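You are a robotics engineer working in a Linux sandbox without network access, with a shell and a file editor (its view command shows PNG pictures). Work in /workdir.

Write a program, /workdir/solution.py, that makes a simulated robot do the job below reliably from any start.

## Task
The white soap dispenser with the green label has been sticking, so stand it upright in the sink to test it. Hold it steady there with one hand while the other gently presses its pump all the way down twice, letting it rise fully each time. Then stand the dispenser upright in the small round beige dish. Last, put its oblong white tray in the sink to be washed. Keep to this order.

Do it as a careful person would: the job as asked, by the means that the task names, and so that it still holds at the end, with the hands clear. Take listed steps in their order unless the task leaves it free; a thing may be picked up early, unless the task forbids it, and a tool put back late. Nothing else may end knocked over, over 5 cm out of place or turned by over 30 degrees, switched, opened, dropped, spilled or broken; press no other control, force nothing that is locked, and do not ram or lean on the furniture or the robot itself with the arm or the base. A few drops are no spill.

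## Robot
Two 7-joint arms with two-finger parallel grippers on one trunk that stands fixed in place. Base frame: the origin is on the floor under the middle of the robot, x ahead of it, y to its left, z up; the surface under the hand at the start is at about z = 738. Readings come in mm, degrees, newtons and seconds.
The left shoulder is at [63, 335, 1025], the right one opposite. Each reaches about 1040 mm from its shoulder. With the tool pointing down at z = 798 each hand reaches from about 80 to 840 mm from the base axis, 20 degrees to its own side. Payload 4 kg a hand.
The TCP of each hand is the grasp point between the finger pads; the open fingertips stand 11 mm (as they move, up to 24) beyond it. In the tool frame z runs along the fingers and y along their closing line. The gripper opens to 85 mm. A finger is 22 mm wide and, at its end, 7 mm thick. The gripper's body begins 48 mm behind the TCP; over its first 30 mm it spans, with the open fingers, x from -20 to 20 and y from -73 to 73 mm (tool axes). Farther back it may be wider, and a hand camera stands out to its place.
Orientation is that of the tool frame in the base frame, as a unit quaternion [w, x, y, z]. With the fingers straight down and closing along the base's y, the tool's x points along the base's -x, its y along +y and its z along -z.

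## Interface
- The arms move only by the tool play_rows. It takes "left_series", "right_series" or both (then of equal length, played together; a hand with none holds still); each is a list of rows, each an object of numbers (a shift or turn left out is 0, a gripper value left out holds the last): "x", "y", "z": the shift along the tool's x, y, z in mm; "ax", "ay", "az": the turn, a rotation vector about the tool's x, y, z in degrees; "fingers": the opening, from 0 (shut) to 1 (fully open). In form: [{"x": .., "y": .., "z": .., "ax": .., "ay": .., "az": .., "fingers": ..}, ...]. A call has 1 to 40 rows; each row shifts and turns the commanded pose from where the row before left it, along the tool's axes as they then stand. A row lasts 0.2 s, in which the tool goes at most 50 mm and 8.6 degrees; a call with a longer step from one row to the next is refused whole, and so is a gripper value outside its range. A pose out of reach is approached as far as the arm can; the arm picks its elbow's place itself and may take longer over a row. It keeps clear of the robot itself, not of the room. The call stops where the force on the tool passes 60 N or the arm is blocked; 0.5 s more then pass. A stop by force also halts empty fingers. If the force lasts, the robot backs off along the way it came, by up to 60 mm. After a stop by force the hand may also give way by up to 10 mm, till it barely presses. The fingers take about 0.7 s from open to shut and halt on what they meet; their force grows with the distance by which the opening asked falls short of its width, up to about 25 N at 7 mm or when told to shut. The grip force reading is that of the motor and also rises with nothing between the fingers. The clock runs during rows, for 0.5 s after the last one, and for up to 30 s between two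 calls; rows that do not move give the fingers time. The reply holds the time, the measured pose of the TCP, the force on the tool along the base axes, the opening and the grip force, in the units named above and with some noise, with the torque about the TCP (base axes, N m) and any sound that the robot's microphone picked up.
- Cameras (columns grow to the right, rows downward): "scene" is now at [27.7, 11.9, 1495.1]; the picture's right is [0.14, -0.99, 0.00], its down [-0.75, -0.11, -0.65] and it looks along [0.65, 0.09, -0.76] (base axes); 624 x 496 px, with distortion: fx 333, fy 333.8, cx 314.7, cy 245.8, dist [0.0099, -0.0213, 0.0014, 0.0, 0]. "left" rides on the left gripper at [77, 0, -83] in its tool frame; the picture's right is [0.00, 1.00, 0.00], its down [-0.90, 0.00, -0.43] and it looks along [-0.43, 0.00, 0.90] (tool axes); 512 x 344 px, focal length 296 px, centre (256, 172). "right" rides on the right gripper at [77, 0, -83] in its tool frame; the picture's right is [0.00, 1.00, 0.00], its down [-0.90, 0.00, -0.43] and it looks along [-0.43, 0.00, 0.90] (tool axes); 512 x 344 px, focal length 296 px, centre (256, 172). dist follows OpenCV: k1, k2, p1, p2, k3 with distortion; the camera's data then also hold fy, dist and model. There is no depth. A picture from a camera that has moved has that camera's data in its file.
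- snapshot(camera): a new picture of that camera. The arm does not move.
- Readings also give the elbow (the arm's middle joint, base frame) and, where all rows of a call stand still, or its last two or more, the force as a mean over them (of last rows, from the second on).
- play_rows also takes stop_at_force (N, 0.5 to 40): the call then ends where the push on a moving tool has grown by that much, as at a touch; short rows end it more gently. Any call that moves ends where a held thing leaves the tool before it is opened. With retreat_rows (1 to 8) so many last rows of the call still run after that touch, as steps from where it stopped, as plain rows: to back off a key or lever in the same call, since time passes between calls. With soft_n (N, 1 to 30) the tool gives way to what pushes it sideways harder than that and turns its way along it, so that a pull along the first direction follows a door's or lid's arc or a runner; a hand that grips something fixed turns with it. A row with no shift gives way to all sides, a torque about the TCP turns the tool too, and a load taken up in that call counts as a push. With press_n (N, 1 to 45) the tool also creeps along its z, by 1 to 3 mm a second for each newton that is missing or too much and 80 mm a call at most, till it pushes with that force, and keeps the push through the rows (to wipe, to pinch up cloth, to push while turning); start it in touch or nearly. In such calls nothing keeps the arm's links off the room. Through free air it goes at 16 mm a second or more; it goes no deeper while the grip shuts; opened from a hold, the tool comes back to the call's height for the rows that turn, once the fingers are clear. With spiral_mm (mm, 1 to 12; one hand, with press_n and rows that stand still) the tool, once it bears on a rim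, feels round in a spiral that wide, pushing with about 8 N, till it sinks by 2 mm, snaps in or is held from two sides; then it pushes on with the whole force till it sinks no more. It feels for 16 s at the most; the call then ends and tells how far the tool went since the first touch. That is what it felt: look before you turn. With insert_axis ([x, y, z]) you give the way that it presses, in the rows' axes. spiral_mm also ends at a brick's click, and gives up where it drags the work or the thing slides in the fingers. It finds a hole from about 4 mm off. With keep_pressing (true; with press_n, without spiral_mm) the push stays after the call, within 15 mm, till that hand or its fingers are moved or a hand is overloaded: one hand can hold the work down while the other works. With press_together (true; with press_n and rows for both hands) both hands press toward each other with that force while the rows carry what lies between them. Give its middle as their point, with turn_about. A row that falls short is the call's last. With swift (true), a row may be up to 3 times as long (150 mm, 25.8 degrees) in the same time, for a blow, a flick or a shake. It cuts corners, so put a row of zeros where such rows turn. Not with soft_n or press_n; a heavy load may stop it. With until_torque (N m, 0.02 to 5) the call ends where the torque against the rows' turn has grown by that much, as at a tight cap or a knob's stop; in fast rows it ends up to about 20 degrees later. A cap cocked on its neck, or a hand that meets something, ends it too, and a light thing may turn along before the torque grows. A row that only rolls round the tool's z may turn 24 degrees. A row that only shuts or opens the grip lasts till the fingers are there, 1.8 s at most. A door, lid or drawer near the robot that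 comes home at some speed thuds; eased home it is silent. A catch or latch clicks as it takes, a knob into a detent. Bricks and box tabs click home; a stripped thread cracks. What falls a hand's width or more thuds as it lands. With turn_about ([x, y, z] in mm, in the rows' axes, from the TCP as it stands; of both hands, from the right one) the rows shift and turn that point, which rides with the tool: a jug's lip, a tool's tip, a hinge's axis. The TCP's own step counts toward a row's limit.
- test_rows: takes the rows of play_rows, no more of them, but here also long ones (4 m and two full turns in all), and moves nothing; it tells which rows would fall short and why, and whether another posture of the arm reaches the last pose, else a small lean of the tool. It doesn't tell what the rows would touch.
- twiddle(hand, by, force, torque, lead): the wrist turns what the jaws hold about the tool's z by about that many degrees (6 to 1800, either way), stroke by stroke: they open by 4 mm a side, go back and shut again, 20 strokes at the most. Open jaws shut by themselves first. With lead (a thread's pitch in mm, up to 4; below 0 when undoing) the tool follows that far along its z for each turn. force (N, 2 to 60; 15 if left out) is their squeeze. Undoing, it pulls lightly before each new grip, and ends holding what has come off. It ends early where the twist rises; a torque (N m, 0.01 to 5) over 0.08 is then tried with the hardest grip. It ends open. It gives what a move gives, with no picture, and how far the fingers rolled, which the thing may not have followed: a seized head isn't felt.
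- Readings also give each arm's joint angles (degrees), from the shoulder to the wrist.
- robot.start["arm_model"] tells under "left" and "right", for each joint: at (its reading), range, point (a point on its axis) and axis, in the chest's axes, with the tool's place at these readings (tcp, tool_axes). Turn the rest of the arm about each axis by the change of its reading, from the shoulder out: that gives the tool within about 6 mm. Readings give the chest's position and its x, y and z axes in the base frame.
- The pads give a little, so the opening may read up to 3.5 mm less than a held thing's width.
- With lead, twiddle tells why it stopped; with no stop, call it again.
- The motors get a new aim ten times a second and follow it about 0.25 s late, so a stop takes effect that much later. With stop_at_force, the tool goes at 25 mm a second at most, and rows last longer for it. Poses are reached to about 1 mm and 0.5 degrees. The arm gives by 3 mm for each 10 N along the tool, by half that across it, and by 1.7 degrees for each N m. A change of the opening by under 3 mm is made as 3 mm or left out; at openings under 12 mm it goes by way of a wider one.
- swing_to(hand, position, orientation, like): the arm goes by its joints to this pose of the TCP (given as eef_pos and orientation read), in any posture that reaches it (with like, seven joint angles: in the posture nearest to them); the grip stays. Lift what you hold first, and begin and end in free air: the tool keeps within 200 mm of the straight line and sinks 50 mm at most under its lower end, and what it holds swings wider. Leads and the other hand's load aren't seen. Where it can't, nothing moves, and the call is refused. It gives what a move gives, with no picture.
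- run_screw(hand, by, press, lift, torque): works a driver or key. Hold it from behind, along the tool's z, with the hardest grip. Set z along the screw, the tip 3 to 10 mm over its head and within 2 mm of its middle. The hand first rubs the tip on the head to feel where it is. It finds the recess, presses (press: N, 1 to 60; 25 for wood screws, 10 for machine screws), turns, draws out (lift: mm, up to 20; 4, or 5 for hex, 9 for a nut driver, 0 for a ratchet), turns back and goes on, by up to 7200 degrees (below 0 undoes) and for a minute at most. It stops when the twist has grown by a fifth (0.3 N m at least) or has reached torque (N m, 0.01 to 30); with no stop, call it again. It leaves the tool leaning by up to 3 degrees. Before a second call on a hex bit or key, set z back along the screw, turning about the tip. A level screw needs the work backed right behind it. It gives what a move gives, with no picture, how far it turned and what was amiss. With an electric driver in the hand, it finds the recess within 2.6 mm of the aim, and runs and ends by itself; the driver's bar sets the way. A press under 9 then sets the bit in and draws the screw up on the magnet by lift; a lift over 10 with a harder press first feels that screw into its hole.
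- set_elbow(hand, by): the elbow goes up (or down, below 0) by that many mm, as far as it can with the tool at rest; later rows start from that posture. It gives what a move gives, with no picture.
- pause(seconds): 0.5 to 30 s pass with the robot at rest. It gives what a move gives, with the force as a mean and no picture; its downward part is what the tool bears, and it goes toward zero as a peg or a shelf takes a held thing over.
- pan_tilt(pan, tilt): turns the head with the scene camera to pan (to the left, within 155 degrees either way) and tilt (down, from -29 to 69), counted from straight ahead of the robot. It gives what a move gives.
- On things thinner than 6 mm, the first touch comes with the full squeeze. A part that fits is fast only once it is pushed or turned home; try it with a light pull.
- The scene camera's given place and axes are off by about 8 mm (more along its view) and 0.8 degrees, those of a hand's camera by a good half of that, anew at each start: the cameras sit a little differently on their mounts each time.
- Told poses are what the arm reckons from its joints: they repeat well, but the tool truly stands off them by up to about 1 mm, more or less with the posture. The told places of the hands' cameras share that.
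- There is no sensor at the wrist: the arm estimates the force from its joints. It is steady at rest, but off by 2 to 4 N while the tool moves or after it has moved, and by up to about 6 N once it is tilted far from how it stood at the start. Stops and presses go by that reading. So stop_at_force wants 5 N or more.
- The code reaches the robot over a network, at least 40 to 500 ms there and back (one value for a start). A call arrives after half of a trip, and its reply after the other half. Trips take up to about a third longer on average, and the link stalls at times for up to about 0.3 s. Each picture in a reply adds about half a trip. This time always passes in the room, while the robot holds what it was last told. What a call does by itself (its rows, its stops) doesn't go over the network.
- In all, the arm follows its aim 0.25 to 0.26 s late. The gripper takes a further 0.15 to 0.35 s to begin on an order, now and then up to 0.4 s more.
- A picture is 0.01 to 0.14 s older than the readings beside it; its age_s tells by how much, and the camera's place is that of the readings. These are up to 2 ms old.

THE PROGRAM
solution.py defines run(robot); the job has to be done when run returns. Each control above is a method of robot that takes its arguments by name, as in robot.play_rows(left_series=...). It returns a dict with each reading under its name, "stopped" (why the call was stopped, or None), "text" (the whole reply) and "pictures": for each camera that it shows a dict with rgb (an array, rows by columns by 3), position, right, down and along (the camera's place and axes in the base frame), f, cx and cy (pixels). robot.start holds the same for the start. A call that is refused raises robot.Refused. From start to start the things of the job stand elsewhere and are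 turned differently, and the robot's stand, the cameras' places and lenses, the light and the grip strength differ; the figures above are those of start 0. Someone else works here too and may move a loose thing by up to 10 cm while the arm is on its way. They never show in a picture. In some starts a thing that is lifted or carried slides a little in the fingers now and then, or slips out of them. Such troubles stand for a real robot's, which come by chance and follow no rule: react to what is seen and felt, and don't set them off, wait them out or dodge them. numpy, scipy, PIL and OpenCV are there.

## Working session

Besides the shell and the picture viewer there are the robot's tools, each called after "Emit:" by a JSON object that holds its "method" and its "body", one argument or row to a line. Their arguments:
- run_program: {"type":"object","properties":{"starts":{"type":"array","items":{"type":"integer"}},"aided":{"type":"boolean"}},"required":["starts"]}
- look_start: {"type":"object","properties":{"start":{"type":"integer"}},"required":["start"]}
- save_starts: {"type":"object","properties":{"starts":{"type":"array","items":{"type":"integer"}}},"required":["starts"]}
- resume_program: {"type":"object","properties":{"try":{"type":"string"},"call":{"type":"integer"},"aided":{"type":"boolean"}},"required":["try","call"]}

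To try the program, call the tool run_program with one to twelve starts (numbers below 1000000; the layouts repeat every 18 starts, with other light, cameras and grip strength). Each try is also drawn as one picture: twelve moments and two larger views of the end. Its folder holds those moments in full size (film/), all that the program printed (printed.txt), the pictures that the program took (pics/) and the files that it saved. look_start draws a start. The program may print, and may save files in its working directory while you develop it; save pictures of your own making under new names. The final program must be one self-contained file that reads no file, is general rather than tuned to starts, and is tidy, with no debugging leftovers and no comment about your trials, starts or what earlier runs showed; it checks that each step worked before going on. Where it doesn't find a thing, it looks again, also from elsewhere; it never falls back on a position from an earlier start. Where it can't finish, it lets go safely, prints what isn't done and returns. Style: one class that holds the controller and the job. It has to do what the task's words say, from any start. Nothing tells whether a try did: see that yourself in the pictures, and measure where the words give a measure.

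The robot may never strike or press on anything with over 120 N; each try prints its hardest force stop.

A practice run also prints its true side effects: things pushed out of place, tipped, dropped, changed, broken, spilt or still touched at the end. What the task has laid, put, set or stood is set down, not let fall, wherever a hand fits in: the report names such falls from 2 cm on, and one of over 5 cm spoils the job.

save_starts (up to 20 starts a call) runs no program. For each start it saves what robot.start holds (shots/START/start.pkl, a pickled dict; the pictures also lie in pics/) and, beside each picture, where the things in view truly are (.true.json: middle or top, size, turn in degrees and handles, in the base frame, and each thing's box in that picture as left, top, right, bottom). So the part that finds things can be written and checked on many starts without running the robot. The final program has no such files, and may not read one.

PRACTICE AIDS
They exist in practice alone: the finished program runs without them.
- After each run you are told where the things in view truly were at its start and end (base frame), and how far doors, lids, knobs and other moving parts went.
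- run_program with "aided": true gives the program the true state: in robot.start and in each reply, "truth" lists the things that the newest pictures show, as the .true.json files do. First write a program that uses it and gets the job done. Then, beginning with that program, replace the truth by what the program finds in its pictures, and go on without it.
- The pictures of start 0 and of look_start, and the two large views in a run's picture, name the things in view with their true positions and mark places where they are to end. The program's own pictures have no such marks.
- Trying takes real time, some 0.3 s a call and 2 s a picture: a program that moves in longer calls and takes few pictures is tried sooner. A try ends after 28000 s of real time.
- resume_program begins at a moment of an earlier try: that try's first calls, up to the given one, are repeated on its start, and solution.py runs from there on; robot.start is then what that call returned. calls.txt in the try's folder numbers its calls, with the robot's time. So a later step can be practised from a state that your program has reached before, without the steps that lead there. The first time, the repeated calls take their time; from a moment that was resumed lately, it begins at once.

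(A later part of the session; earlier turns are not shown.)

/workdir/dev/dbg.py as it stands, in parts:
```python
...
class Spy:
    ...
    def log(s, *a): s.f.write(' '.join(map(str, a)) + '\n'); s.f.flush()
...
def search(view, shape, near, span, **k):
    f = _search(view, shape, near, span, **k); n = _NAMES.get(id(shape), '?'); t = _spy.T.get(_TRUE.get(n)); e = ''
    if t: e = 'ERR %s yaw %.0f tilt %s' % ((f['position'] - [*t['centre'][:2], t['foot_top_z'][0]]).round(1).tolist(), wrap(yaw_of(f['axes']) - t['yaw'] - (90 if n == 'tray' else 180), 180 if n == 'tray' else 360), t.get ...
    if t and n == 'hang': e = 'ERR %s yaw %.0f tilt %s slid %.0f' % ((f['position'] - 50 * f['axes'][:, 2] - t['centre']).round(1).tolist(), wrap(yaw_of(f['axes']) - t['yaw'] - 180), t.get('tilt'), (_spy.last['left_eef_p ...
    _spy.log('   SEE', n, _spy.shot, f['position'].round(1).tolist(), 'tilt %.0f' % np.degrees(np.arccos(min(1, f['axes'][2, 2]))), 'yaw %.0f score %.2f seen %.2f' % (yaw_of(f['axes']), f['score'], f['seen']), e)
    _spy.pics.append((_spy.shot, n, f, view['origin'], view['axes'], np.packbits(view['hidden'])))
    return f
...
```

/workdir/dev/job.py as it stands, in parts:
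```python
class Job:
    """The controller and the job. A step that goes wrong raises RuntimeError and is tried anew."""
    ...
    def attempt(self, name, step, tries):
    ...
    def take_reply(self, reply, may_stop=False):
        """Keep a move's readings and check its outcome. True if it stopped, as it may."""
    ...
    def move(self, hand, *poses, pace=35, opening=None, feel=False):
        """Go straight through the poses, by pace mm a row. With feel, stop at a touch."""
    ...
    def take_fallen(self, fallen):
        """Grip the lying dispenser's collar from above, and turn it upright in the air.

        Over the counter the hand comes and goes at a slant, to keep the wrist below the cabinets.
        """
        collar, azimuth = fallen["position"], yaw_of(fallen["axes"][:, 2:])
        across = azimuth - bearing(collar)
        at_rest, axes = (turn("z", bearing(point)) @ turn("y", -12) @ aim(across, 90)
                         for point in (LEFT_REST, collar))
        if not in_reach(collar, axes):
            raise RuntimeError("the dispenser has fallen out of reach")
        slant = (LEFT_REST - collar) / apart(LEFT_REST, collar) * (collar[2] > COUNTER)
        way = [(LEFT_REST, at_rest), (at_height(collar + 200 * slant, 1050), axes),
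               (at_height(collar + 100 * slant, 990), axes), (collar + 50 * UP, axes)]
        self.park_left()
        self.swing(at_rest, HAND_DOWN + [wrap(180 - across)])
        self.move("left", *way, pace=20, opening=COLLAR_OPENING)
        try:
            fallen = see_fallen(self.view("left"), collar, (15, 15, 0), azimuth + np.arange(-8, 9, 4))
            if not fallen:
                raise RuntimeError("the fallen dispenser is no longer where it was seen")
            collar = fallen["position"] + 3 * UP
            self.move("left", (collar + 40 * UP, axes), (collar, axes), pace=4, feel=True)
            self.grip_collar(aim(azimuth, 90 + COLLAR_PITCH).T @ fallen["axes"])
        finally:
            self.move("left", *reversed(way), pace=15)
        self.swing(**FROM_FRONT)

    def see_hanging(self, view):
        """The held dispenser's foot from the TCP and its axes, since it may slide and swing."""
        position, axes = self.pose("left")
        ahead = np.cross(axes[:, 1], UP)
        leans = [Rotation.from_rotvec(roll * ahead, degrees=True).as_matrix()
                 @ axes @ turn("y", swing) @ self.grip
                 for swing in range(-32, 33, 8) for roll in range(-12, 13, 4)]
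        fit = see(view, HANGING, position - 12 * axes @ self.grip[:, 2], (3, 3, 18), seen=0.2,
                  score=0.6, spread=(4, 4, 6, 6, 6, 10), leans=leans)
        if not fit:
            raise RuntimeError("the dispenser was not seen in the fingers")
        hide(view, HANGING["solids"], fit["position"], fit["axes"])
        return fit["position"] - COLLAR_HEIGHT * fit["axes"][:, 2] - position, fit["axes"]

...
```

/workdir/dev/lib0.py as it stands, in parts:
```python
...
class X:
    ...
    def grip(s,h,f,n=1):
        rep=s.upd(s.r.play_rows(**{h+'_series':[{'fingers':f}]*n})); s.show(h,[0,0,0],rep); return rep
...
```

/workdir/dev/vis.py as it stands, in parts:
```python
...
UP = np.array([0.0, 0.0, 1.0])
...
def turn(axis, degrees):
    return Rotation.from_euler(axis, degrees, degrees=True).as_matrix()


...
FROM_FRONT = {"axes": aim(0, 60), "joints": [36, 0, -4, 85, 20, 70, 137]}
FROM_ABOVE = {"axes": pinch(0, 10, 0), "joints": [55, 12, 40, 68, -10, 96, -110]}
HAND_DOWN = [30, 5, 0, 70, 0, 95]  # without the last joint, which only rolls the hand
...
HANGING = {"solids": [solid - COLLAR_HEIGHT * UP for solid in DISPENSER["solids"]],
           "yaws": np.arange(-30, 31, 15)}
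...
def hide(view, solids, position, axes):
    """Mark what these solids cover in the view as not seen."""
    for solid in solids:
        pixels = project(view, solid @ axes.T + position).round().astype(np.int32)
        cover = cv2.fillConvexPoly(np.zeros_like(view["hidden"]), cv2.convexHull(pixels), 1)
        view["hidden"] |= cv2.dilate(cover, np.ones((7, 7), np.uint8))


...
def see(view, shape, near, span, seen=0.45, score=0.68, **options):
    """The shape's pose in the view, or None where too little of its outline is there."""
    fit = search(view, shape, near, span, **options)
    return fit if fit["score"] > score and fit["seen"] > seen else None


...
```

```bash
cd /workdir; python3 - <<'E'
s=open('dev/job.py').read()
a=s.index('        ahead = np.cross(axes[:, 1], UP)\n        leans'); b=s.index('        hide(view, HANGING["solids"], fit')
s=s[:a]+'''        ahead, near = np.cross(axes[:, 1], UP), position - 12 * axes @ self.grip[:, 2]
        rolls = [Rotation.from_rotvec(roll * ahead, degrees=True) for roll in range(-12, 13, 4)]
        fits = [see(view, HANGING, near, (3, 3, 18), seen=0.2, score=0.6, spread=(4, 4, 6, 6, 6, 10),
                    leans=[roll.as_matrix() @ axes @ turn("y", swing) @ self.grip
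                           for swing in swings for roll in rolls])
                for swings in ((-32, -24, -16), (-8, 0, 8), (16, 24, 32, 40))]
        if not any(fits):
            raise RuntimeError("the dispenser was not seen in the fingers")
        fit = max(filter(None, fits), key=lambda fit: fit["score"])
'''+s[b:]
s=s.replace('''        finally:
            self.move("left", *reversed(way), pace=15)
        self.swing(**FROM_FRONT)
''','''        finally:
            for pose in reversed(way):
                self.attempt("come back", lambda: self.move("left", pose, pace=15), tries=2)
        if not self.held:
            raise RuntimeError("the dispenser has fallen again")
        self.swing(**FROM_FRONT)
''')
s=s.replace('FROM_ABOVE','FROM_ABOVE')
open('dev/job.py','w').write(s)
E
cat > dev/inject.py <<'E'


def run(robot):
    global _spy
    _spy = Spy(robot)
    import builtins
    def say(*a): _spy.log('#####', *a); builtins.print(_spy.n, *a)
    globals()['print'] = say
    g = np.random.default_rng(int(robot.start['pictures']['scene']['rgb'].sum()))
    phase, frac = g.integers(2), g.uniform(0.35, 0.85)
    class J(Job):
        done = False
        def play(self, hand, rows, **o):
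            if not self.done and self.held == 'dispenser' and len(rows) > 15 and not o and (self.strokes == 2) == bool(phase):
                self.done = True; k = int(frac * len(rows)) if phase else int((frac - 0.2) * len(rows))
                rows = [dict(r) for r in rows[:k + 1]]; rows[max(k - 2, 0)]['fingers'] = 0.7
                self.robot.play_rows(left_series=rows)
                self.robot.pause(seconds=1.5)
                rep = self.robot.play_rows(left_series=[{'fingers': 0}]); print('INJECTED', phase, round(frac, 2), rep['left_eef_pos'])
                return self.take_reply(rep)
            return Job.play(self, hand, rows, **o)
        def put_tray_in_sink(self): pass
    try: J(_spy).run()
    finally: _pk.dump(_spy.pics, open('fits.pkl', 'wb'))
E
python3 - <<'E'
import re
d=open('/workdir/dev/dbg.py').read()
d=d.replace("    _spy.log('   SEE'","    if n != 'hang' or f['score'] > 0.58: _spy.log('   SEE'")
open('/workdir/dev/dbg.py','w').write(d)
E
cat dev/vis.py dev/job.py dev/dbg.py dev/inject.py > solution.py; python3 -c "import solution"
```

```text
(no output)
```

Emit:
{"method": "run_program", "body": {
  "starts": [18,19,21,22,23,24,25,26],
  "aided": true
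}}

```text
start 18: the program ran to its end; ended at 142 s after 96 calls; force stops 0; side effects: sink soap was dropped, not set down; soap dispenser was let fall 10 cm into its place; picture: runs/026_start18/film.png
truly, at the start (base frame, mm): soap dispenser middle [750.0, 75.0, 991.0], turned -90.0 degrees; kitchen sink top [512.0, -160.0, 738.0], turned 0.0 degrees; soap dispenser pump middle [750.0, 85.0, 1081.0], slid to -0.0 (shut 0.0, open 13.0); spoon dish middle [421.0, 497.0, 929.0], turned -145.0 degrees; soap tray middle [750.0, 30.0, 928.0], turned 0.0 degrees; faucet spout middle [683.0, -289.0, 1228.0], turned to 60.0 degrees (shut 0.0, open 60.0)
truly, at the end (base frame, mm): soap dispenser middle [602.0, -3.0, 807.0], turned -27.0 degrees; kitchen sink top [512.0, -160.0, 738.0], turned 0.0 degrees; soap dispenser pump middle [593.0, 2.0, 896.0], slid to -0.0 (shut 0.0, open 13.0); spoon dish middle [421.0, 497.0, 929.0], turned -145.0 degrees; soap tray middle [750.0, 30.0, 928.0], turned 0.0 degrees; faucet spout middle [683.0, -289.0, 1228.0], turned to 60.0 degrees (shut 0.0, open 60.0); faucet lever middle [740.0, -283.0, 998.0], turned to 0.0 degrees (shut 0.0, open 45.0); sink stopper middle [750.0, 205.0, 933.0], turned 0.0 degrees; mint plant middle [850.0, -119.0, 1326.0], turned 0.0 degrees; left tip-out tray middle [247.0, 88.0, 747.0], turned to -0.0 degrees (shut 0.0, open 40.0)
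truly, parts that move: soap dispenser pump slides from 0 (shut) to 13 (open) mm: -0 at the start, -0 to 13 on the way, -0 at the end; faucet spout turns from 0 (shut) to 60 (open) degrees: 60 at the start, 60 to 60 on the way, 60 at the end; faucet lever turns from 0 (shut) to 45 (open) degrees: 0 at the start, 0 to 0 on the way, 0 at the end; sink window left crank turns from 0 (shut) to 720 (open) degrees: 0 at the start, 0 to 0 on the way, 0 at the end; left tip-out tray turns from 0 (shut) to 40 (open) degrees: -0 at the start, -0 to -0 on the way, -0 at the end; right tip-out tray turns from 0 (shut) to 40 (open) degrees: -0 at the start, -0 to -0 on the way, -0 at the end
75 INJECTED 1 0.57 [590.7, 5.5, 978.1]
75 Trying to press the pump twice: the dispenser slipped out of the fingers.
82 Trying to press the pump twice: the left hand fell short of its goal.
84 Trying to press the pump twice: the left hand fell short of its goal.
86 Trying to press the pump twice: the left hand fell short of its goal.
88 Trying to press the pump twice: the left hand fell short of its goal.
90 Trying to press the pump twice: the left hand fell short of its goal.
91 Trying to take the right hand clear: the right hand fell short of its goal.
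92 Trying to take the right hand clear: the right hand fell short of its goal.
94 Trying to take the left hand clear: the left hand fell short of its goal.
96 Trying to take the left hand clear: the left hand fell short of its goal.
96 Not done: press the pump twice; stand the dispenser in the dish; put the tray in the sink; take the left hand clear.

start 19: the program ran to its end; ended at 400 s after 120 calls; force stops 0; side effects: sink soap tipped; sink soap was dropped, not set down; soap dispenser was let fall 24 cm into its place; picture: runs/026_start19/film.png
truly, at the start (base frame, mm): soap dispenser middle [800.0, 75.0, 991.0], turned -90.0 degrees; kitchen sink top [562.0, -160.0, 738.0], turned 0.0 degrees; soap dispenser pump middle [800.0, 85.0, 1081.0], slid to -0.0 (shut 0.0, open 13.0); spoon dish middle [401.0, 488.0, 929.0], turned -82.0 degrees; soap tray middle [800.0, 30.0, 928.0], turned 0.0 degrees; faucet spout middle [733.0, -289.0, 1228.0], turned to 60.0 degrees (shut 0.0, open 60.0)
truly, at the end (base frame, mm): soap dispenser middle [474.0, -137.0, 762.0], turned 159.0 degrees; kitchen sink top [562.0, -160.0, 738.0], turned 0.0 degrees; soap dispenser pump middle [451.0, -224.0, 761.0], slid to -0.0 (shut 0.0, open 13.0); spoon dish middle [401.0, 488.0, 929.0], turned -82.0 degrees; soap tray middle [807.0, 31.0, 928.0], turned -1.0 degrees; faucet spout middle [733.0, -289.0, 1228.0], turned to 60.0 degrees (shut 0.0, open 60.0); dish brush middle [745.0, 376.0, 1039.0], turned -135.0 degrees
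truly, parts that move: soap dispenser pump slides from 0 (shut) to 13 (open) mm: -0 at the start, -0 to -0 on the way, -0 at the end; faucet spout turns from 0 (shut) to 60 (open) degrees: 60 at the start, 60 to 60 on the way, 60 at the end; faucet lever turns from 0 (shut) to 45 (open) degrees: 0 at the start, 0 to 0 on the way, 0 at the end; sink window left crank turns from 0 (shut) to 720 (open) degrees: 0 at the start, 0 to 0 on the way, 0 at the end; left tip-out tray turns from 0 (shut) to 40 (open) degrees: -0 at the start, -0 to -0 on the way, -0 at the end; right tip-out tray turns from 0 (shut) to 40 (open) degrees: -0 at the start, -0 to -0 on the way, -0 at the end
21 INJECTED 0 0.56 [686.1, -19.8, 1099.2]
21 Trying to stand the dispenser in the sink: the dispenser slipped out of the fingers.
45 Trying to stand the dispenser in the sink: the fingers did not close on the dispenser's collar.
61 Trying to come back: the left hand fell short of its goal.
64 Trying to stand the dispenser in the sink: the fingers did not close on the dispenser's collar.
82 Trying to stand the dispenser in the sink: the fingers did not close on the dispenser's collar.
100 Trying to stand the dispenser in the sink: the fingers did not close on the dispenser's collar.
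116 Trying to come back: the left hand fell short of its goal.
119 Trying to stand the dispenser in the sink: the fingers did not close on the dispenser's collar.
120 Not done: stand the dispenser in the sink; press the pump twice; stand the dispenser in the dish; put the tray in the sink; take the left hand clear.

start 21: the program ran to its end; ended at 427 s after 158 calls; force stops 0; side effects: sink soap was dropped, not set down; soap dispenser was let fall 16 cm into its place; picture: runs/026_start21/film.png
truly, at the start (base frame, mm): soap dispenser middle [800.0, 75.0, 991.0], turned -90.0 degrees; kitchen sink top [562.0, -160.0, 738.0], turned 0.0 degrees; soap dispenser pump middle [800.0, 85.0, 1081.0], slid to -0.0 (shut 0.0, open 13.0); spoon dish middle [351.0, 421.0, 929.0], turned -82.0 degrees; soap tray middle [800.0, 30.0, 928.0], turned 0.0 degrees; faucet spout middle [733.0, -289.0, 1228.0], turned to 60.0 degrees (shut 0.0, open 60.0)
truly, at the end (base frame, mm): soap dispenser middle [689.0, 16.0, 809.0], turned -70.0 degrees; kitchen sink top [562.0, -160.0, 738.0], turned 0.0 degrees; soap dispenser pump middle [722.0, 64.0, 878.0], slid to -0.0 (shut 0.0, open 13.0); spoon dish middle [351.0, 421.0, 929.0], turned -82.0 degrees; soap tray middle [800.0, 30.0, 928.0], turned 0.0 degrees; dish brush middle [745.0, 376.0, 1039.0], turned -135.0 degrees; sink stopper middle [800.0, 205.0, 933.0], turned 0.0 degrees; bottle brush middle [801.0, 364.0, 1037.0], turned 41.0 degrees; pothos cutting middle [875.0, 141.0, 1340.0], turned 0.0 degrees; faucet spout middle [733.0, -289.0, 1228.0], turned to 60.0 degrees (shut 0.0, open 60.0); stoneware crock middle [775.0, 390.0, 986.0], turned 0.0 degrees; sink window left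 crank middle [955.0, 255.0, 1269.0], turned to 0.0 degrees (shut 0.0, open 720.0); mint plant middle [900.0, -119.0, 1326.0], turned 0.0 degrees
truly, parts that move: soap dispenser pump slides from 0 (shut) to 13 (open) mm: -0 at the start, -0 to 13 on the way, -0 at the end; faucet spout turns from 0 (shut) to 60 (open) degrees: 60 at the start, 60 to 60 on the way, 60 at the end; faucet lever turns from 0 (shut) to 45 (open) degrees: 0 at the start, 0 to 0 on the way, 0 at the end; sink window left crank turns from 0 (shut) to 720 (open) degrees: 0 at the start, 0 to 0 on the way, 0 at the end; left tip-out tray turns from 0 (shut) to 40 (open) degrees: -0 at the start, -0 to -0 on the way, -0 at the end
39 Trying to press the pump twice: the dispenser slid down in the fingers.
51 Trying to press the pump twice: the dispenser slid down in the fingers.
64 Trying to press the pump twice: the dispenser slid down in the fingers.
127 INJECTED 1 0.65 [665.6, 26.6, 1026.4]
127 Trying to press the pump twice: the dispenser slipped out of the fingers.
143 Trying to press the pump twice: the dispenser was not seen anywhere.
157 Trying to press the pump twice: the dispenser was not seen anywhere.
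158 Not done: press the pump twice; stand the dispenser in the dish; put the tray in the sink; take the left hand clear.

start 22: the program ran to its end; ended at 305 s after 151 calls; force stops 0; side effects: none; picture: runs/026_start22/film.png
truly, at the start (base frame, mm): soap dispenser middle [743.0, -65.0, 991.0], turned 102.0 degrees; kitchen sink top [512.0, -160.0, 738.0], turned 0.0 degrees; soap dispenser pump middle [745.0, -75.0, 1081.0], slid to -0.0 (shut 0.0, open 13.0); spoon dish middle [466.0, 431.0, 929.0], turned -78.0 degrees; soap tray middle [734.0, -21.0, 928.0], turned -168.0 degrees; faucet spout middle [683.0, -289.0, 1228.0], turned to 60.0 degrees (shut 0.0, open 60.0)
truly, at the end (base frame, mm): soap dispenser middle [467.0, 432.0, 990.0], turned -13.0 degrees; kitchen sink top [512.0, -160.0, 738.0], turned 0.0 degrees; soap dispenser pump middle [457.0, 434.0, 1079.0], slid to -0.0 (shut 0.0, open 13.0); spoon dish middle [466.0, 431.0, 929.0], turned -78.0 degrees; soap tray middle [734.0, -21.0, 928.0], turned -168.0 degrees; faucet spout middle [683.0, -289.0, 1228.0], turned to 60.0 degrees (shut 0.0, open 60.0); dish brush middle [695.0, 376.0, 1039.0], turned -135.0 degrees; faucet lever middle [740.0, -283.0, 998.0], turned to 0.0 degrees (shut 0.0, open 45.0); pothos cutting middle [825.0, 141.0, 1340.0], turned 0.0 degrees; sink stopper middle [750.0, 205.0, 933.0], turned 0.0 degrees
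truly, parts that move: soap dispenser pump slides from 0 (shut) to 13 (open) mm: -0 at the start, -0 to 13 on the way, -0 at the end; faucet spout turns from 0 (shut) to 60 (open) degrees: 60 at the start, 60 to 60 on the way, 60 at the end; faucet lever turns from 0 (shut) to 45 (open) degrees: 0 at the start, 0 to 0 on the way, 0 at the end; sink window left crank turns from 0 (shut) to 720 (open) degrees: 0 at the start, 0 to 0 on the way, 0 at the end; left tip-out tray turns from 0 (shut) to 40 (open) degrees: -0 at the start, -0 to -0 on the way, -0 at the end
21 INJECTED 0 0.45 [665.4, -55.4, 1099.0]
21 Trying to stand the dispenser in the sink: the dispenser slipped out of the fingers.
80 Trying to press the pump twice: the pump's head was not seen.
151 The job is done.

start 23: the program ran to its end; ended at 366 s after 150 calls; force stops 0; side effects: sink soap tipped; sink soap was dropped, not set down; soap dispenser was let fall 24 cm into its place; picture: runs/026_start23/film.png
truly, at the start (base frame, mm): soap dispenser middle [800.0, 75.0, 991.0], turned -90.0 degrees; kitchen sink top [562.0, -160.0, 738.0], turned 0.0 degrees; soap dispenser pump middle [800.0, 85.0, 1081.0], slid to -0.0 (shut 0.0, open 13.0); spoon dish middle [400.0, 428.0, 929.0], turned -171.0 degrees; soap tray middle [800.0, 30.0, 928.0], turned 0.0 degrees; faucet spout middle [733.0, -289.0, 1228.0], turned to 60.0 degrees (shut 0.0, open 60.0)
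truly, at the end (base frame, mm): soap dispenser middle [566.0, 103.0, 762.0], turned -179.0 degrees; kitchen sink top [562.0, -160.0, 738.0], turned 0.0 degrees; soap dispenser pump middle [573.0, 193.0, 761.0], slid to -0.0 (shut 0.0, open 13.0); spoon dish middle [400.0, 428.0, 929.0], turned -171.0 degrees; soap tray middle [800.0, 30.0, 928.0], turned 0.0 degrees; sink stopper middle [800.0, 205.0, 933.0], turned 0.0 degrees; stoneware crock middle [775.0, 390.0, 986.0], turned 0.0 degrees; left tip-out tray middle [297.0, 88.0, 747.0], turned to -0.0 degrees (shut 0.0, open 40.0); bottle brush middle [801.0, 364.0, 1037.0], turned 41.0 degrees; faucet spout middle [733.0, -289.0, 1228.0], turned to 60.0 degrees (shut 0.0, open 60.0)
truly, parts that move: soap dispenser pump slides from 0 (shut) to 13 (open) mm: -0 at the start, -0 to 13 on the way, -0 at the end; faucet spout turns from 0 (shut) to 60 (open) degrees: 60 at the start, 60 to 60 on the way, 60 at the end; faucet lever turns from 0 (shut) to 45 (open) degrees: 0 at the start, 0 to 0 on the way, 0 at the end; sink window left crank turns from 0 (shut) to 720 (open) degrees: 0 at the start, 0 to 0 on the way, 0 at the end; left tip-out tray turns from 0 (shut) to 40 (open) degrees: -0 at the start, -0 to -0 on the way, -0 at the end; right tip-out tray turns from 0 (shut) to 40 (open) degrees: -0 at the start, -0 to -0 on the way, -0 at the end
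75 INJECTED 1 0.79 [654.7, 17.4, 1057.8]
75 Trying to press the pump twice: the dispenser slipped out of the fingers.
99 Trying to press the pump twice: the fingers did not close on the dispenser's collar.
117 Trying to press the pump twice: the fingers did not close on the dispenser's collar.
135 Trying to press the pump twice: the fingers did not close on the dispenser's collar.
145 Trying to press the pump twice: the left hand fell short of its goal.
147 Trying to press the pump twice: the left hand fell short of its goal.
150 Not done: press the pump twice; stand the dispenser in the dish; put the tray in the sink; take the left hand clear.

start 24: the program ran to its end; ended at 116 s after 48 calls; force stops 0; side effects: sink soap tipped; sink soap was dropped, not set down; soap dispenser was let fall 25 cm into its place; picture: runs/026_start24/film.png
truly, at the start (base frame, mm): soap dispenser middle [800.0, 75.0, 991.0], turned -90.0 degrees; kitchen sink top [562.0, -160.0, 738.0], turned 0.0 degrees; soap dispenser pump middle [800.0, 85.0, 1081.0], slid to -0.0 (shut 0.0, open 13.0); spoon dish middle [502.0, 617.0, 929.0], turned -103.0 degrees; soap tray middle [800.0, 30.0, 928.0], turned 0.0 degrees; faucet spout middle [733.0, -289.0, 1228.0], turned to 60.0 degrees (shut 0.0, open 60.0)
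truly, at the end (base frame, mm): soap dispenser middle [573.0, -181.0, 760.0], turned 36.0 degrees; soap dispenser pump middle [616.0, -260.0, 753.0], slid to -0.0 (shut 0.0, open 13.0); spoon dish middle [502.0, 617.0, 929.0], turned -103.0 degrees; soap tray middle [809.0, 30.0, 928.0], turned 3.0 degrees; faucet spout middle [733.0, -289.0, 1228.0], turned to 60.0 degrees (shut 0.0, open 60.0); faucet lever middle [790.0, -283.0, 998.0], turned to 0.0 degrees (shut 0.0, open 45.0); mint plant middle [900.0, -119.0, 1326.0], turned 0.0 degrees
truly, parts that move: soap dispenser pump slides from 0 (shut) to 13 (open) mm: -0 at the start, -0 to -0 on the way, -0 at the end; faucet spout turns from 0 (shut) to 60 (open) degrees: 60 at the start, 60 to 60 on the way, 60 at the end; faucet lever turns from 0 (shut) to 45 (open) degrees: 0 at the start, 0 to 0 on the way, 0 at the end; sink window left crank turns from 0 (shut) to 720 (open) degrees: 0 at the start, 0 to 0 on the way, 0 at the end; left tip-out tray turns from 0 (shut) to 40 (open) degrees: -0 at the start, -0 to -0 on the way, -0 at the end; drinking water lever turns from 0 (shut) to 60 (open) degrees: 0 at the start, 0 to 0 on the way, 0 at the end
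21 INJECTED 0 0.61 [684.1, -53.9, 1099.4]
21 Trying to stand the dispenser in the sink: the dispenser slipped out of the fingers.
37 Trying to stand the dispenser in the sink: the left hand fell short of its goal.
39 Trying to stand the dispenser in the sink: the left hand fell short of its goal.
41 Trying to stand the dispenser in the sink: the left hand fell short of its goal.
43 Trying to stand the dispenser in the sink: the left hand fell short of its goal.
45 Trying to stand the dispenser in the sink: the left hand fell short of its goal.
48 Trying to take the left hand clear: the left hand fell short of its goal.
48 Not done: stand the dispenser in the sink; press the pump twice; stand the dispenser in the dish; put the tray in the sink; take the left hand clear.

start 25: the program ran to its end; ended at 353 s after 99 calls; force stops 0; side effects: sink soap tipped; sink soap was dropped, not set down; picture: runs/026_start25/film.png
truly, at the start (base frame, mm): soap dispenser middle [735.0, -32.0, 991.0], turned 90.0 degrees; kitchen sink top [512.0, -160.0, 738.0], turned 0.0 degrees; soap dispenser pump middle [735.0, -42.0, 1081.0], slid to -0.0 (shut 0.0, open 13.0); spoon dish middle [422.0, 324.0, 929.0], turned -77.0 degrees; soap tray middle [735.0, 13.0, 928.0], turned -180.0 degrees; faucet spout middle [683.0, -289.0, 1228.0], turned to 60.0 degrees (shut 0.0, open 60.0)
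truly, at the end (base frame, mm): soap dispenser middle [550.0, -151.0, 761.0], turned 118.0 degrees; kitchen sink top [512.0, -160.0, 738.0], turned 0.0 degrees; soap dispenser pump middle [476.0, -201.0, 750.0], slid to -0.0 (shut 0.0, open 13.0); spoon dish middle [422.0, 324.0, 929.0], turned -77.0 degrees; soap tray middle [735.0, 13.0, 928.0], turned -180.0 degrees; faucet spout middle [683.0, -289.0, 1228.0], turned to 60.0 degrees (shut 0.0, open 60.0); dish brush middle [695.0, 376.0, 1039.0], turned -135.0 degrees; bottle brush middle [751.0, 364.0, 1037.0], turned 41.0 degrees; faucet lever middle [740.0, -283.0, 998.0], turned to 0.0 degrees (shut 0.0, open 45.0); pothos cutting middle [825.0, 141.0, 1340.0], turned 0.0 degrees; sink stopper middle [750.0, 205.0, 933.0], turned 0.0 degrees
truly, parts that move: soap dispenser pump slides from 0 (shut) to 13 (open) mm: -0 at the start, -0 to -0 on the way, -0 at the end; faucet spout turns from 0 (shut) to 60 (open) degrees: 60 at the start, 60 to 60 on the way, 60 at the end; faucet lever turns from 0 (shut) to 45 (open) degrees: 0 at the start, 0 to 0 on the way, 0 at the end; sink window left crank turns from 0 (shut) to 720 (open) degrees: 0 at the start, 0 to 0 on the way, 0 at the end; left tip-out tray turns from 0 (shut) to 40 (open) degrees: -0 at the start, -0 to -0 on the way, -0 at the end; right tip-out tray turns from 0 (shut) to 40 (open) degrees: -0 at the start, -0 to -0 on the way, -0 at the end
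21 INJECTED 0 0.74 [595.1, -59.9, 1057.2]
21 Trying to stand the dispenser in the sink: the dispenser slipped out of the fingers.
38 Trying to stand the dispenser in the sink: the fallen dispenser is no longer where it was seen.
53 Trying to stand the dispenser in the sink: the fallen dispenser is no longer where it was seen.
68 Trying to stand the dispenser in the sink: the fallen dispenser is no longer where it was seen.
83 Trying to stand the dispenser in the sink: the fallen dispenser is no longer where it was seen.
98 Trying to stand the dispenser in the sink: the fallen dispenser is no longer where it was seen.
99 Not done: stand the dispenser in the sink; press the pump twice; stand the dispenser in the dish; put the tray in the sink; take the left hand clear.

start 26: the program ran to its end; ended at 386 s after 119 calls; force stops 0; side effects: sink soap tipped; sink soap was dropped, not set down; soap dispenser was let fall 24 cm into its place; picture: runs/026_start26/film.png
truly, at the start (base frame, mm): soap dispenser middle [790.0, -89.0, 991.0], turned 85.0 degrees; kitchen sink top [562.0, -160.0, 738.0], turned 0.0 degrees; soap dispenser pump middle [789.0, -99.0, 1081.0], slid to -0.0 (shut 0.0, open 13.0); spoon dish middle [371.0, 371.0, 929.0], turned -78.0 degrees; soap tray middle [794.0, -44.0, 928.0], turned 175.0 degrees; faucet spout middle [733.0, -289.0, 1228.0], turned to 60.0 degrees (shut 0.0, open 60.0)
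truly, at the end (base frame, mm): soap dispenser middle [498.0, -113.0, 762.0], turned 87.0 degrees; kitchen sink top [562.0, -160.0, 738.0], turned 0.0 degrees; soap dispenser pump middle [407.0, -118.0, 761.0], slid to -0.0 (shut 0.0, open 13.0); spoon dish middle [371.0, 371.0, 929.0], turned -78.0 degrees; soap tray middle [794.0, -44.0, 928.0], turned 175.0 degrees; faucet spout middle [733.0, -289.0, 1228.0], turned to 60.0 degrees (shut 0.0, open 60.0); dish brush middle [745.0, 376.0, 1039.0], turned -135.0 degrees
truly, parts that move: soap dispenser pump slides from 0 (shut) to 13 (open) mm: -0 at the start, -0 to -0 on the way, -0 at the end; faucet spout turns from 0 (shut) to 60 (open) degrees: 60 at the start, 60 to 60 on the way, 60 at the end; faucet lever turns from 0 (shut) to 45 (open) degrees: 0 at the start, 0 to 0 on the way, 0 at the end; left tip-out tray turns from 0 (shut) to 40 (open) degrees: -0 at the start, -0 to -0 on the way, -0 at the end; right tip-out tray turns from 0 (shut) to 40 (open) degrees: -0 at the start, -0 to -0 on the way, -0 at the end
21 INJECTED 0 0.6 [646.8, -71.5, 1099.6]
21 Trying to stand the dispenser in the sink: the dispenser slipped out of the fingers.
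45 Trying to stand the dispenser in the sink: the fingers did not close on the dispenser's collar.
63 Trying to stand the dispenser in the sink: the fingers did not close on the dispenser's collar.
79 Trying to come back: the left hand fell short of its goal.
82 Trying to stand the dispenser in the sink: the fingers did not close on the dispenser's collar.
100 Trying to stand the dispenser in the sink: the fingers did not close on the dispenser's collar.
118 Trying to stand the dispenser in the sink: the fingers did not close on the dispenser's collar.
119 Not done: stand the dispenser in the sink; press the pump twice; stand the dispenser in the dish; put the tray in the sink; take the left hand clear.
```

```bash
cd /workdir; for s in 19 24; do echo == $s; awk '/INJECTED/{f=1} f' runs/026_start$s/log.txt | head -42 | cut -c1-190; done
```

```text
== 19
##### INJECTED 0 0.56 [686.1, -19.8, 1099.2]
##### Trying to stand the dispenser in the sink: the dispenser slipped out of the fingers.
22 play l 1 31.9 [686.1, -19.8, 1099.2] F [-5.6, -3.3, -0.3] gap 57.5 q [38, 26, 3, 93, 79, 15, 91]  
23 play l 6 33.7 [628.3, -2.1, 1153.9] F [-5.3, -2.8, -0.7] gap 57.5 q [36, 16, -4, 97, 67, 22, 104]  
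24 play l 8 36.1 [430.1, 130.2, 1210.7] F [-4.0, -1.7, 0.2] gap 57.5 q [24, -2, -17, 86, 19, 73, 137]  
25 swin l 0 37.4 [430.5, 130.1, 1209.3] F [-3.0, -2.2, 1.2] gap 57.5 q [24, -2, -17, 86, 19, 73, 137]  
26 play l 8 39.6 [581.2, 19.3, 1129.7] F [-4.2, -2.6, -1.5] gap 57.5 q [34, 19, -17, 86, 49, 54, 108]  
27 snap left
   SEE disp 27 [805.2, -201.6, 923.2] tilt 0 yaw 143 score 0.45 seen 1.00 ERR [331.2, -64.6, 188.2] yaw 164 tilt 90
   SEE hang 27 [767.8, 62.1, 942.7] tilt 90 yaw -2 score 0.61 seen 1.00 ERR [292.0, 149.2, 180.7] yaw 19 tilt 90 slid -50
28 play l 5 49.9 [580.8, 109.6, 1150.8] F [-4.4, -2.7, -1.1] gap 57.5 q [9, 8, -25, 96, 32, 38, 138]  
29 snap left
   SEE disp 29 [785.5, -182.9, 923.2] tilt 0 yaw 141 score 0.54 seen 1.00 ERR [311.5, -45.9, 188.2] yaw 162 tilt 90
   SEE hang 29 [755.7, 86.2, 951.7] tilt 90 yaw -1 score 0.66 seen 1.00 ERR [280.8, 173.2, 189.7] yaw 20 tilt 90 slid 20
30 play l 8 58.6 [510.8, -0.4, 1099.3] F [-0.7, -1.2, 0.6] gap 57.5 q [26, 35, -28, 52, 20, 93, 133]  
31 snap left
   SEE disp 31 [472.0, -97.8, 737.8] tilt 0 yaw 61 score 0.61 seen 1.00 ERR [-2.0, 39.2, 2.8] yaw 82 tilt 90
   SEE hang 31 [454.7, -181.6, 761.2] tilt 90 yaw -21 score 0.79 seen 0.96 ERR [-1.4, 2.1, -0.8] yaw 0 tilt 90 slid -189
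32 play l 1 69.7 [511.1, -0.1, 1099.3] F [-0.7, -1.2, 0.5] gap 17.6 q [26, 35, -28, 52, 20, 93, 133]  
33 play l 6 71.5 [504.6, -1.0, 1178.4] F [-1.2, -1.2, 0.2] gap 17.6 q [30, 37, -27, 32, 21, 110, 136]  
34 play l 6 74.2 [429.9, 129.3, 1210.3] F [-2.6, -2.2, 0.0] gap 17.6 q [14, -2, -27, 86, 19, 74, 137]  
35 swin l 0 76.7 [430.7, 130.3, 1210.1] F [-2.8, -2.8, -0.5] gap 17.6 q [31, -2, -11, 86, 20, 74, 136]  
36 swin l 0 90.4 [429.7, 130.3, 1210.2] F [-1.3, -1.0, -0.7] gap 17.6 q [28, 7, 0, 70, 0, 91, -121]  
37 play l 32 97.4 [460.3, -181.2, 814.5] F [4.1, -0.5, 5.6] gap 58.1 q [48, 51, -7, 72, 6, 46, -125]  
38 snap left
   SEE hang 38 [455.7, -183.9, 760.5] tilt 90 yaw -20 score 0.79 seen 0.60 ERR [-0.9, 0.0, -1.5] yaw 1 tilt 90 slid -4
39 play l 15 99.0 [461.0, -181.7, 812.1] F [-1.6, -0.6, 0.2] gap 57.5 q [48, 51, -6, 72, 6, 45, -124]  3 (left hand): the force on the tool changed by as much 
40 play l 1 100.6 [460.1, -181.6, 812.2] F [-1.6, -0.6, 0.3] gap 0.0 q [48, 51, -6, 73, 6, 45, -124]  
41 play l 1 102.7 [460.3, -181.5, 812.2] F [-1.3, -0.5, 0.6] gap 58.3 q [48, 51, -6, 72, 6, 45, -124]  
42 play l 1 103.5 [461.1, -181.2, 812.6] F [7.8, -3.2, 0.9] gap 58.3 q [48, 51, -6, 73, 6, 45, -125]  
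43 play l 12 106.5 [446.0, -182.8, 987.4] F [-1.8, -0.8, 0.2] gap 58.3 q [51, 40, -5, 61, 4, 67, -124]  
44 play l 5 108.1 [454.4, -180.6, 1050.8] F [-1.2, -2.6, 0.4] gap 58.3 q [50, 39, -5, 50, 3, 78, -123]  
45 play l 24 113.5 [429.5, 129.9, 1209.6] F [-1.1, -1.2, -0.7] gap 58.3 q [30, 6, 2, 71, -1, 90, -120]  
##### Trying to stand the dispenser in the sink: the fingers did not close on the dispenser's collar.
46 play l 2 114.6 [430.4, 130.0, 1210.4] F [-1.5, -2.0, 0.7] gap 58.3 q [33, 10, 1, 66, 5, 96, -121]  
47 swin l 0 128.3 [429.9, 130.5, 1210.1] F [-2.6, -3.5, 0.4] gap 58.3 q [27, -2, -15, 86, 20, 74, 136]  
48 play l 8 130.7 [511.2, -2.0, 1099.0] F [-1.4, -2.1, -0.1] gap 58.3 q [31, 33, -16, 52, 13, 92, 136]  
49 snap left
   SEE disp 49 [488.9, -98.2, 738.3] tilt 0 yaw -20 score 0.56 seen 1.00 ERR [14.9, 38.8, 3.3] yaw 1 tilt 90
   SEE hang 49 [454.9, -181.9, 760.8] tilt 90 yaw -21 score 0.82 seen 0.95 ERR [-1.3, 1.8, -1.2] yaw 0 tilt 90 slid -188
50 play l 1 140.3 [511.1, -1.8, 1099.0] F [-1.4, -2.2, -0.2] gap 18.4 q [31, 33, -16, 52, 13, 92, 136]  
51 play l 6 142.1 [504.3, -2.2, 1178.4] F [-0.3, -1.5, 0.0] gap 18.4 q [34, 36, -16, 33, 14, 108, 138]  
== 24
##### INJECTED 0 0.61 [684.1, -53.9, 1099.4]
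##### Trying to stand the dispenser in the sink: the dispenser slipped out of the fingers.
22 play l 1 35.7 [684.3, -53.7, 1099.3] F [1.0, 0.0, 1.7] gap 58.0 q [40, 27, 3, 90, 72, 14, 99]  
23 play l 6 37.5 [627.1, -32.2, 1154.6] F [-1.1, 0.8, 2.3] gap 58.0 q [37, 17, -4, 95, 63, 21, 109]  
24 play l 9 40.2 [429.9, 130.0, 1209.4] F [-0.2, -0.7, 2.3] gap 58.0 q [28, -3, -14, 87, 20, 73, 136]  
25 swin l 0 41.4 [430.4, 129.9, 1209.7] F [-0.5, -1.4, 2.5] gap 58.0 q [28, -2, -14, 86, 20, 73, 136]  
26 play l 9 43.9 [601.5, -3.8, 1129.0] F [-1.2, 0.6, 1.8] gap 58.0 q [37, 23, -13, 80, 47, 54, 112]  
27 snap left
   SEE disp 27 [784.5, -194.9, 923.3] tilt 0 yaw 142 score 0.48 seen 1.00 ERR [211.5, -13.9, 203.3] yaw -74 tilt 96
   SEE hang 27 [765.6, -8.5, 946.7] tilt 90 yaw 3 score 0.62 seen 1.00 ERR [190.0, 222.5, 186.7] yaw 147 tilt 96 slid -13
28 play l 5 54.1 [602.2, 86.0, 1150.3] F [0.1, 0.8, 1.4] gap 58.0 q [17, 12, -18, 92, 32, 39, 139]  
29 snap left
   SEE disp 29 [802.8, -208.2, 923.3] tilt 0 yaw 119 score 0.47 seen 1.00 ERR [229.8, -27.2, 203.3] yaw -97 tilt 96
   SEE hang 29 [760.3, 8.6, 951.4] tilt 90 yaw 1 score 0.64 seen 1.00 ERR [186.2, 239.6, 191.4] yaw 145 tilt 96 slid -81
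30 play l 8 62.3 [531.6, -24.2, 1100.6] F [-1.5, 1.8, 0.0] gap 58.0 q [30, 39, -22, 42, 17, 97, 136]  
31 snap left
   SEE disp 31 [560.8, -159.4, 738.2] tilt 0 yaw -134 score 0.58 seen 1.00 ERR [-12.2, 21.6, 18.2] yaw 10 tilt 96
   SEE hang 31 [599.6, -221.8, 760.9] tilt 90 yaw -146 score 0.77 seen 1.00 ERR [-1.4, 0.6, 0.9] yaw -2 tilt 96 slid -202
32 play l 1 76.4 [531.9, -23.7, 1100.8] F [-1.3, 0.4, -0.2] gap 18.0 q [30, 39, -22, 42, 17, 97, 136]  
33 play l 6 78.2 [524.9, -23.7, 1179.6] F [-1.8, -0.1, 0.5] gap 18.0 q [36, 45, -20, 15, 20, 117, 140]  
34 play l 7 80.7 [429.7, 131.0, 1210.5] F [-1.6, -0.9, 0.6] gap 18.0 q [20, -2, -21, 86, 19, 74, 137]  
35 swin l 0 82.2 [429.8, 130.3, 1210.5] F [-2.3, -0.1, 1.2] gap 18.0 q [35, -2, -7, 86, 20, 74, 136]  
36 swin l 0 98.3 [430.3, 129.8, 1210.2] F [-0.4, 0.5, 1.8] gap 18.0 q [32, 7, 5, 70, -1, 91, -168]  
37 play l 36 103.4 [571.7, -165.1, 1075.2] F [-1.5, -0.2, -0.2] gap 58.0 q [44, 60, 0, 3, 0, 104, -171]  
##### Trying to stand the dispenser in the sink: the left hand fell short of its goal.
38 play l 1 104.9 [571.8, -165.0, 1075.2] F [-1.7, -0.2, -0.2] gap 18.0 q [44, 60, 0, 3, 0, 104, -171]  
39 play l 6 106.6 [567.9, -161.3, 1088.1] F [-1.4, 0.5, -1.0] gap 18.0 q [44, 60, 1, 2, -1, 106, -171]  
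##### Trying to stand the dispenser in the sink: the left hand fell short of its goal.
40 play l 1 107.5 [568.0, -161.6, 1086.7] F [-0.3, -1.0, -0.5] gap 18.0 q [44, 60, 1, 1, -1, 106, -171]  
41 play l 6 108.7 [565.5, -159.5, 1096.4] F [-2.0, -0.6, 0.1] gap 18.0 q [44, 58, 3, 2, -3, 106, -171]  
##### Trying to stand the dispenser in the sink: the left hand fell short of its goal.
42 play l 1 109.6 [565.7, -159.4, 1095.6] F [-1.9, -0.7, 0.2] gap 18.0 q [44, 59, 3, 2, -3, 106, -171]  
43 play l 6 110.8 [562.8, -156.9, 1105.5] F [-0.8, 0.8, 1.5] gap 18.0 q [44, 58, 5, 2, -4, 107, -171]  
##### Trying to stand the dispenser in the sink: the left hand fell short of its goal.
44 play l 1 111.7 [563.2, -156.5, 1104.3] F [0.1, 0.4, -0.2] gap 18.0 q [44, 58, 5, 2, -4, 107, -171]  
45 play l 6 112.9 [560.2, -154.5, 1113.2] F [-1.5, -0.8, 0.4] gap 18.0 q [44, 57, 6, 2, -6, 108, -171]  
##### Trying to stand the dispenser in the sink: the left hand fell short of its goal.
46 play r 1 113.8 [380.1, -280.0, 1220.6] F [0.4, -0.8, 0.3] gap 85.2 q [14, 2, 6, 72, 0, 105, 161]  
47 play l 1 114.6 [560.5, -154.3, 1112.8] F [-1.4, -0.8, 0.8] gap 18.0 q [44, 57, 6, 2, -6, 108, -171]  
48 play l 6 116.2 [557.9, -152.2, 1121.0] F [-1.4, 0.5, 0.9] gap 18.0 q [44, 56, 8, 2, -8, 108, -171]  
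##### Trying to take the left hand clear: the left hand fell short of its goal.
##### Not done: stand the dispenser in the sink; press the pump twice; stand the dispenser in the dish; put the tray in the sink; take the left hand clear.
```

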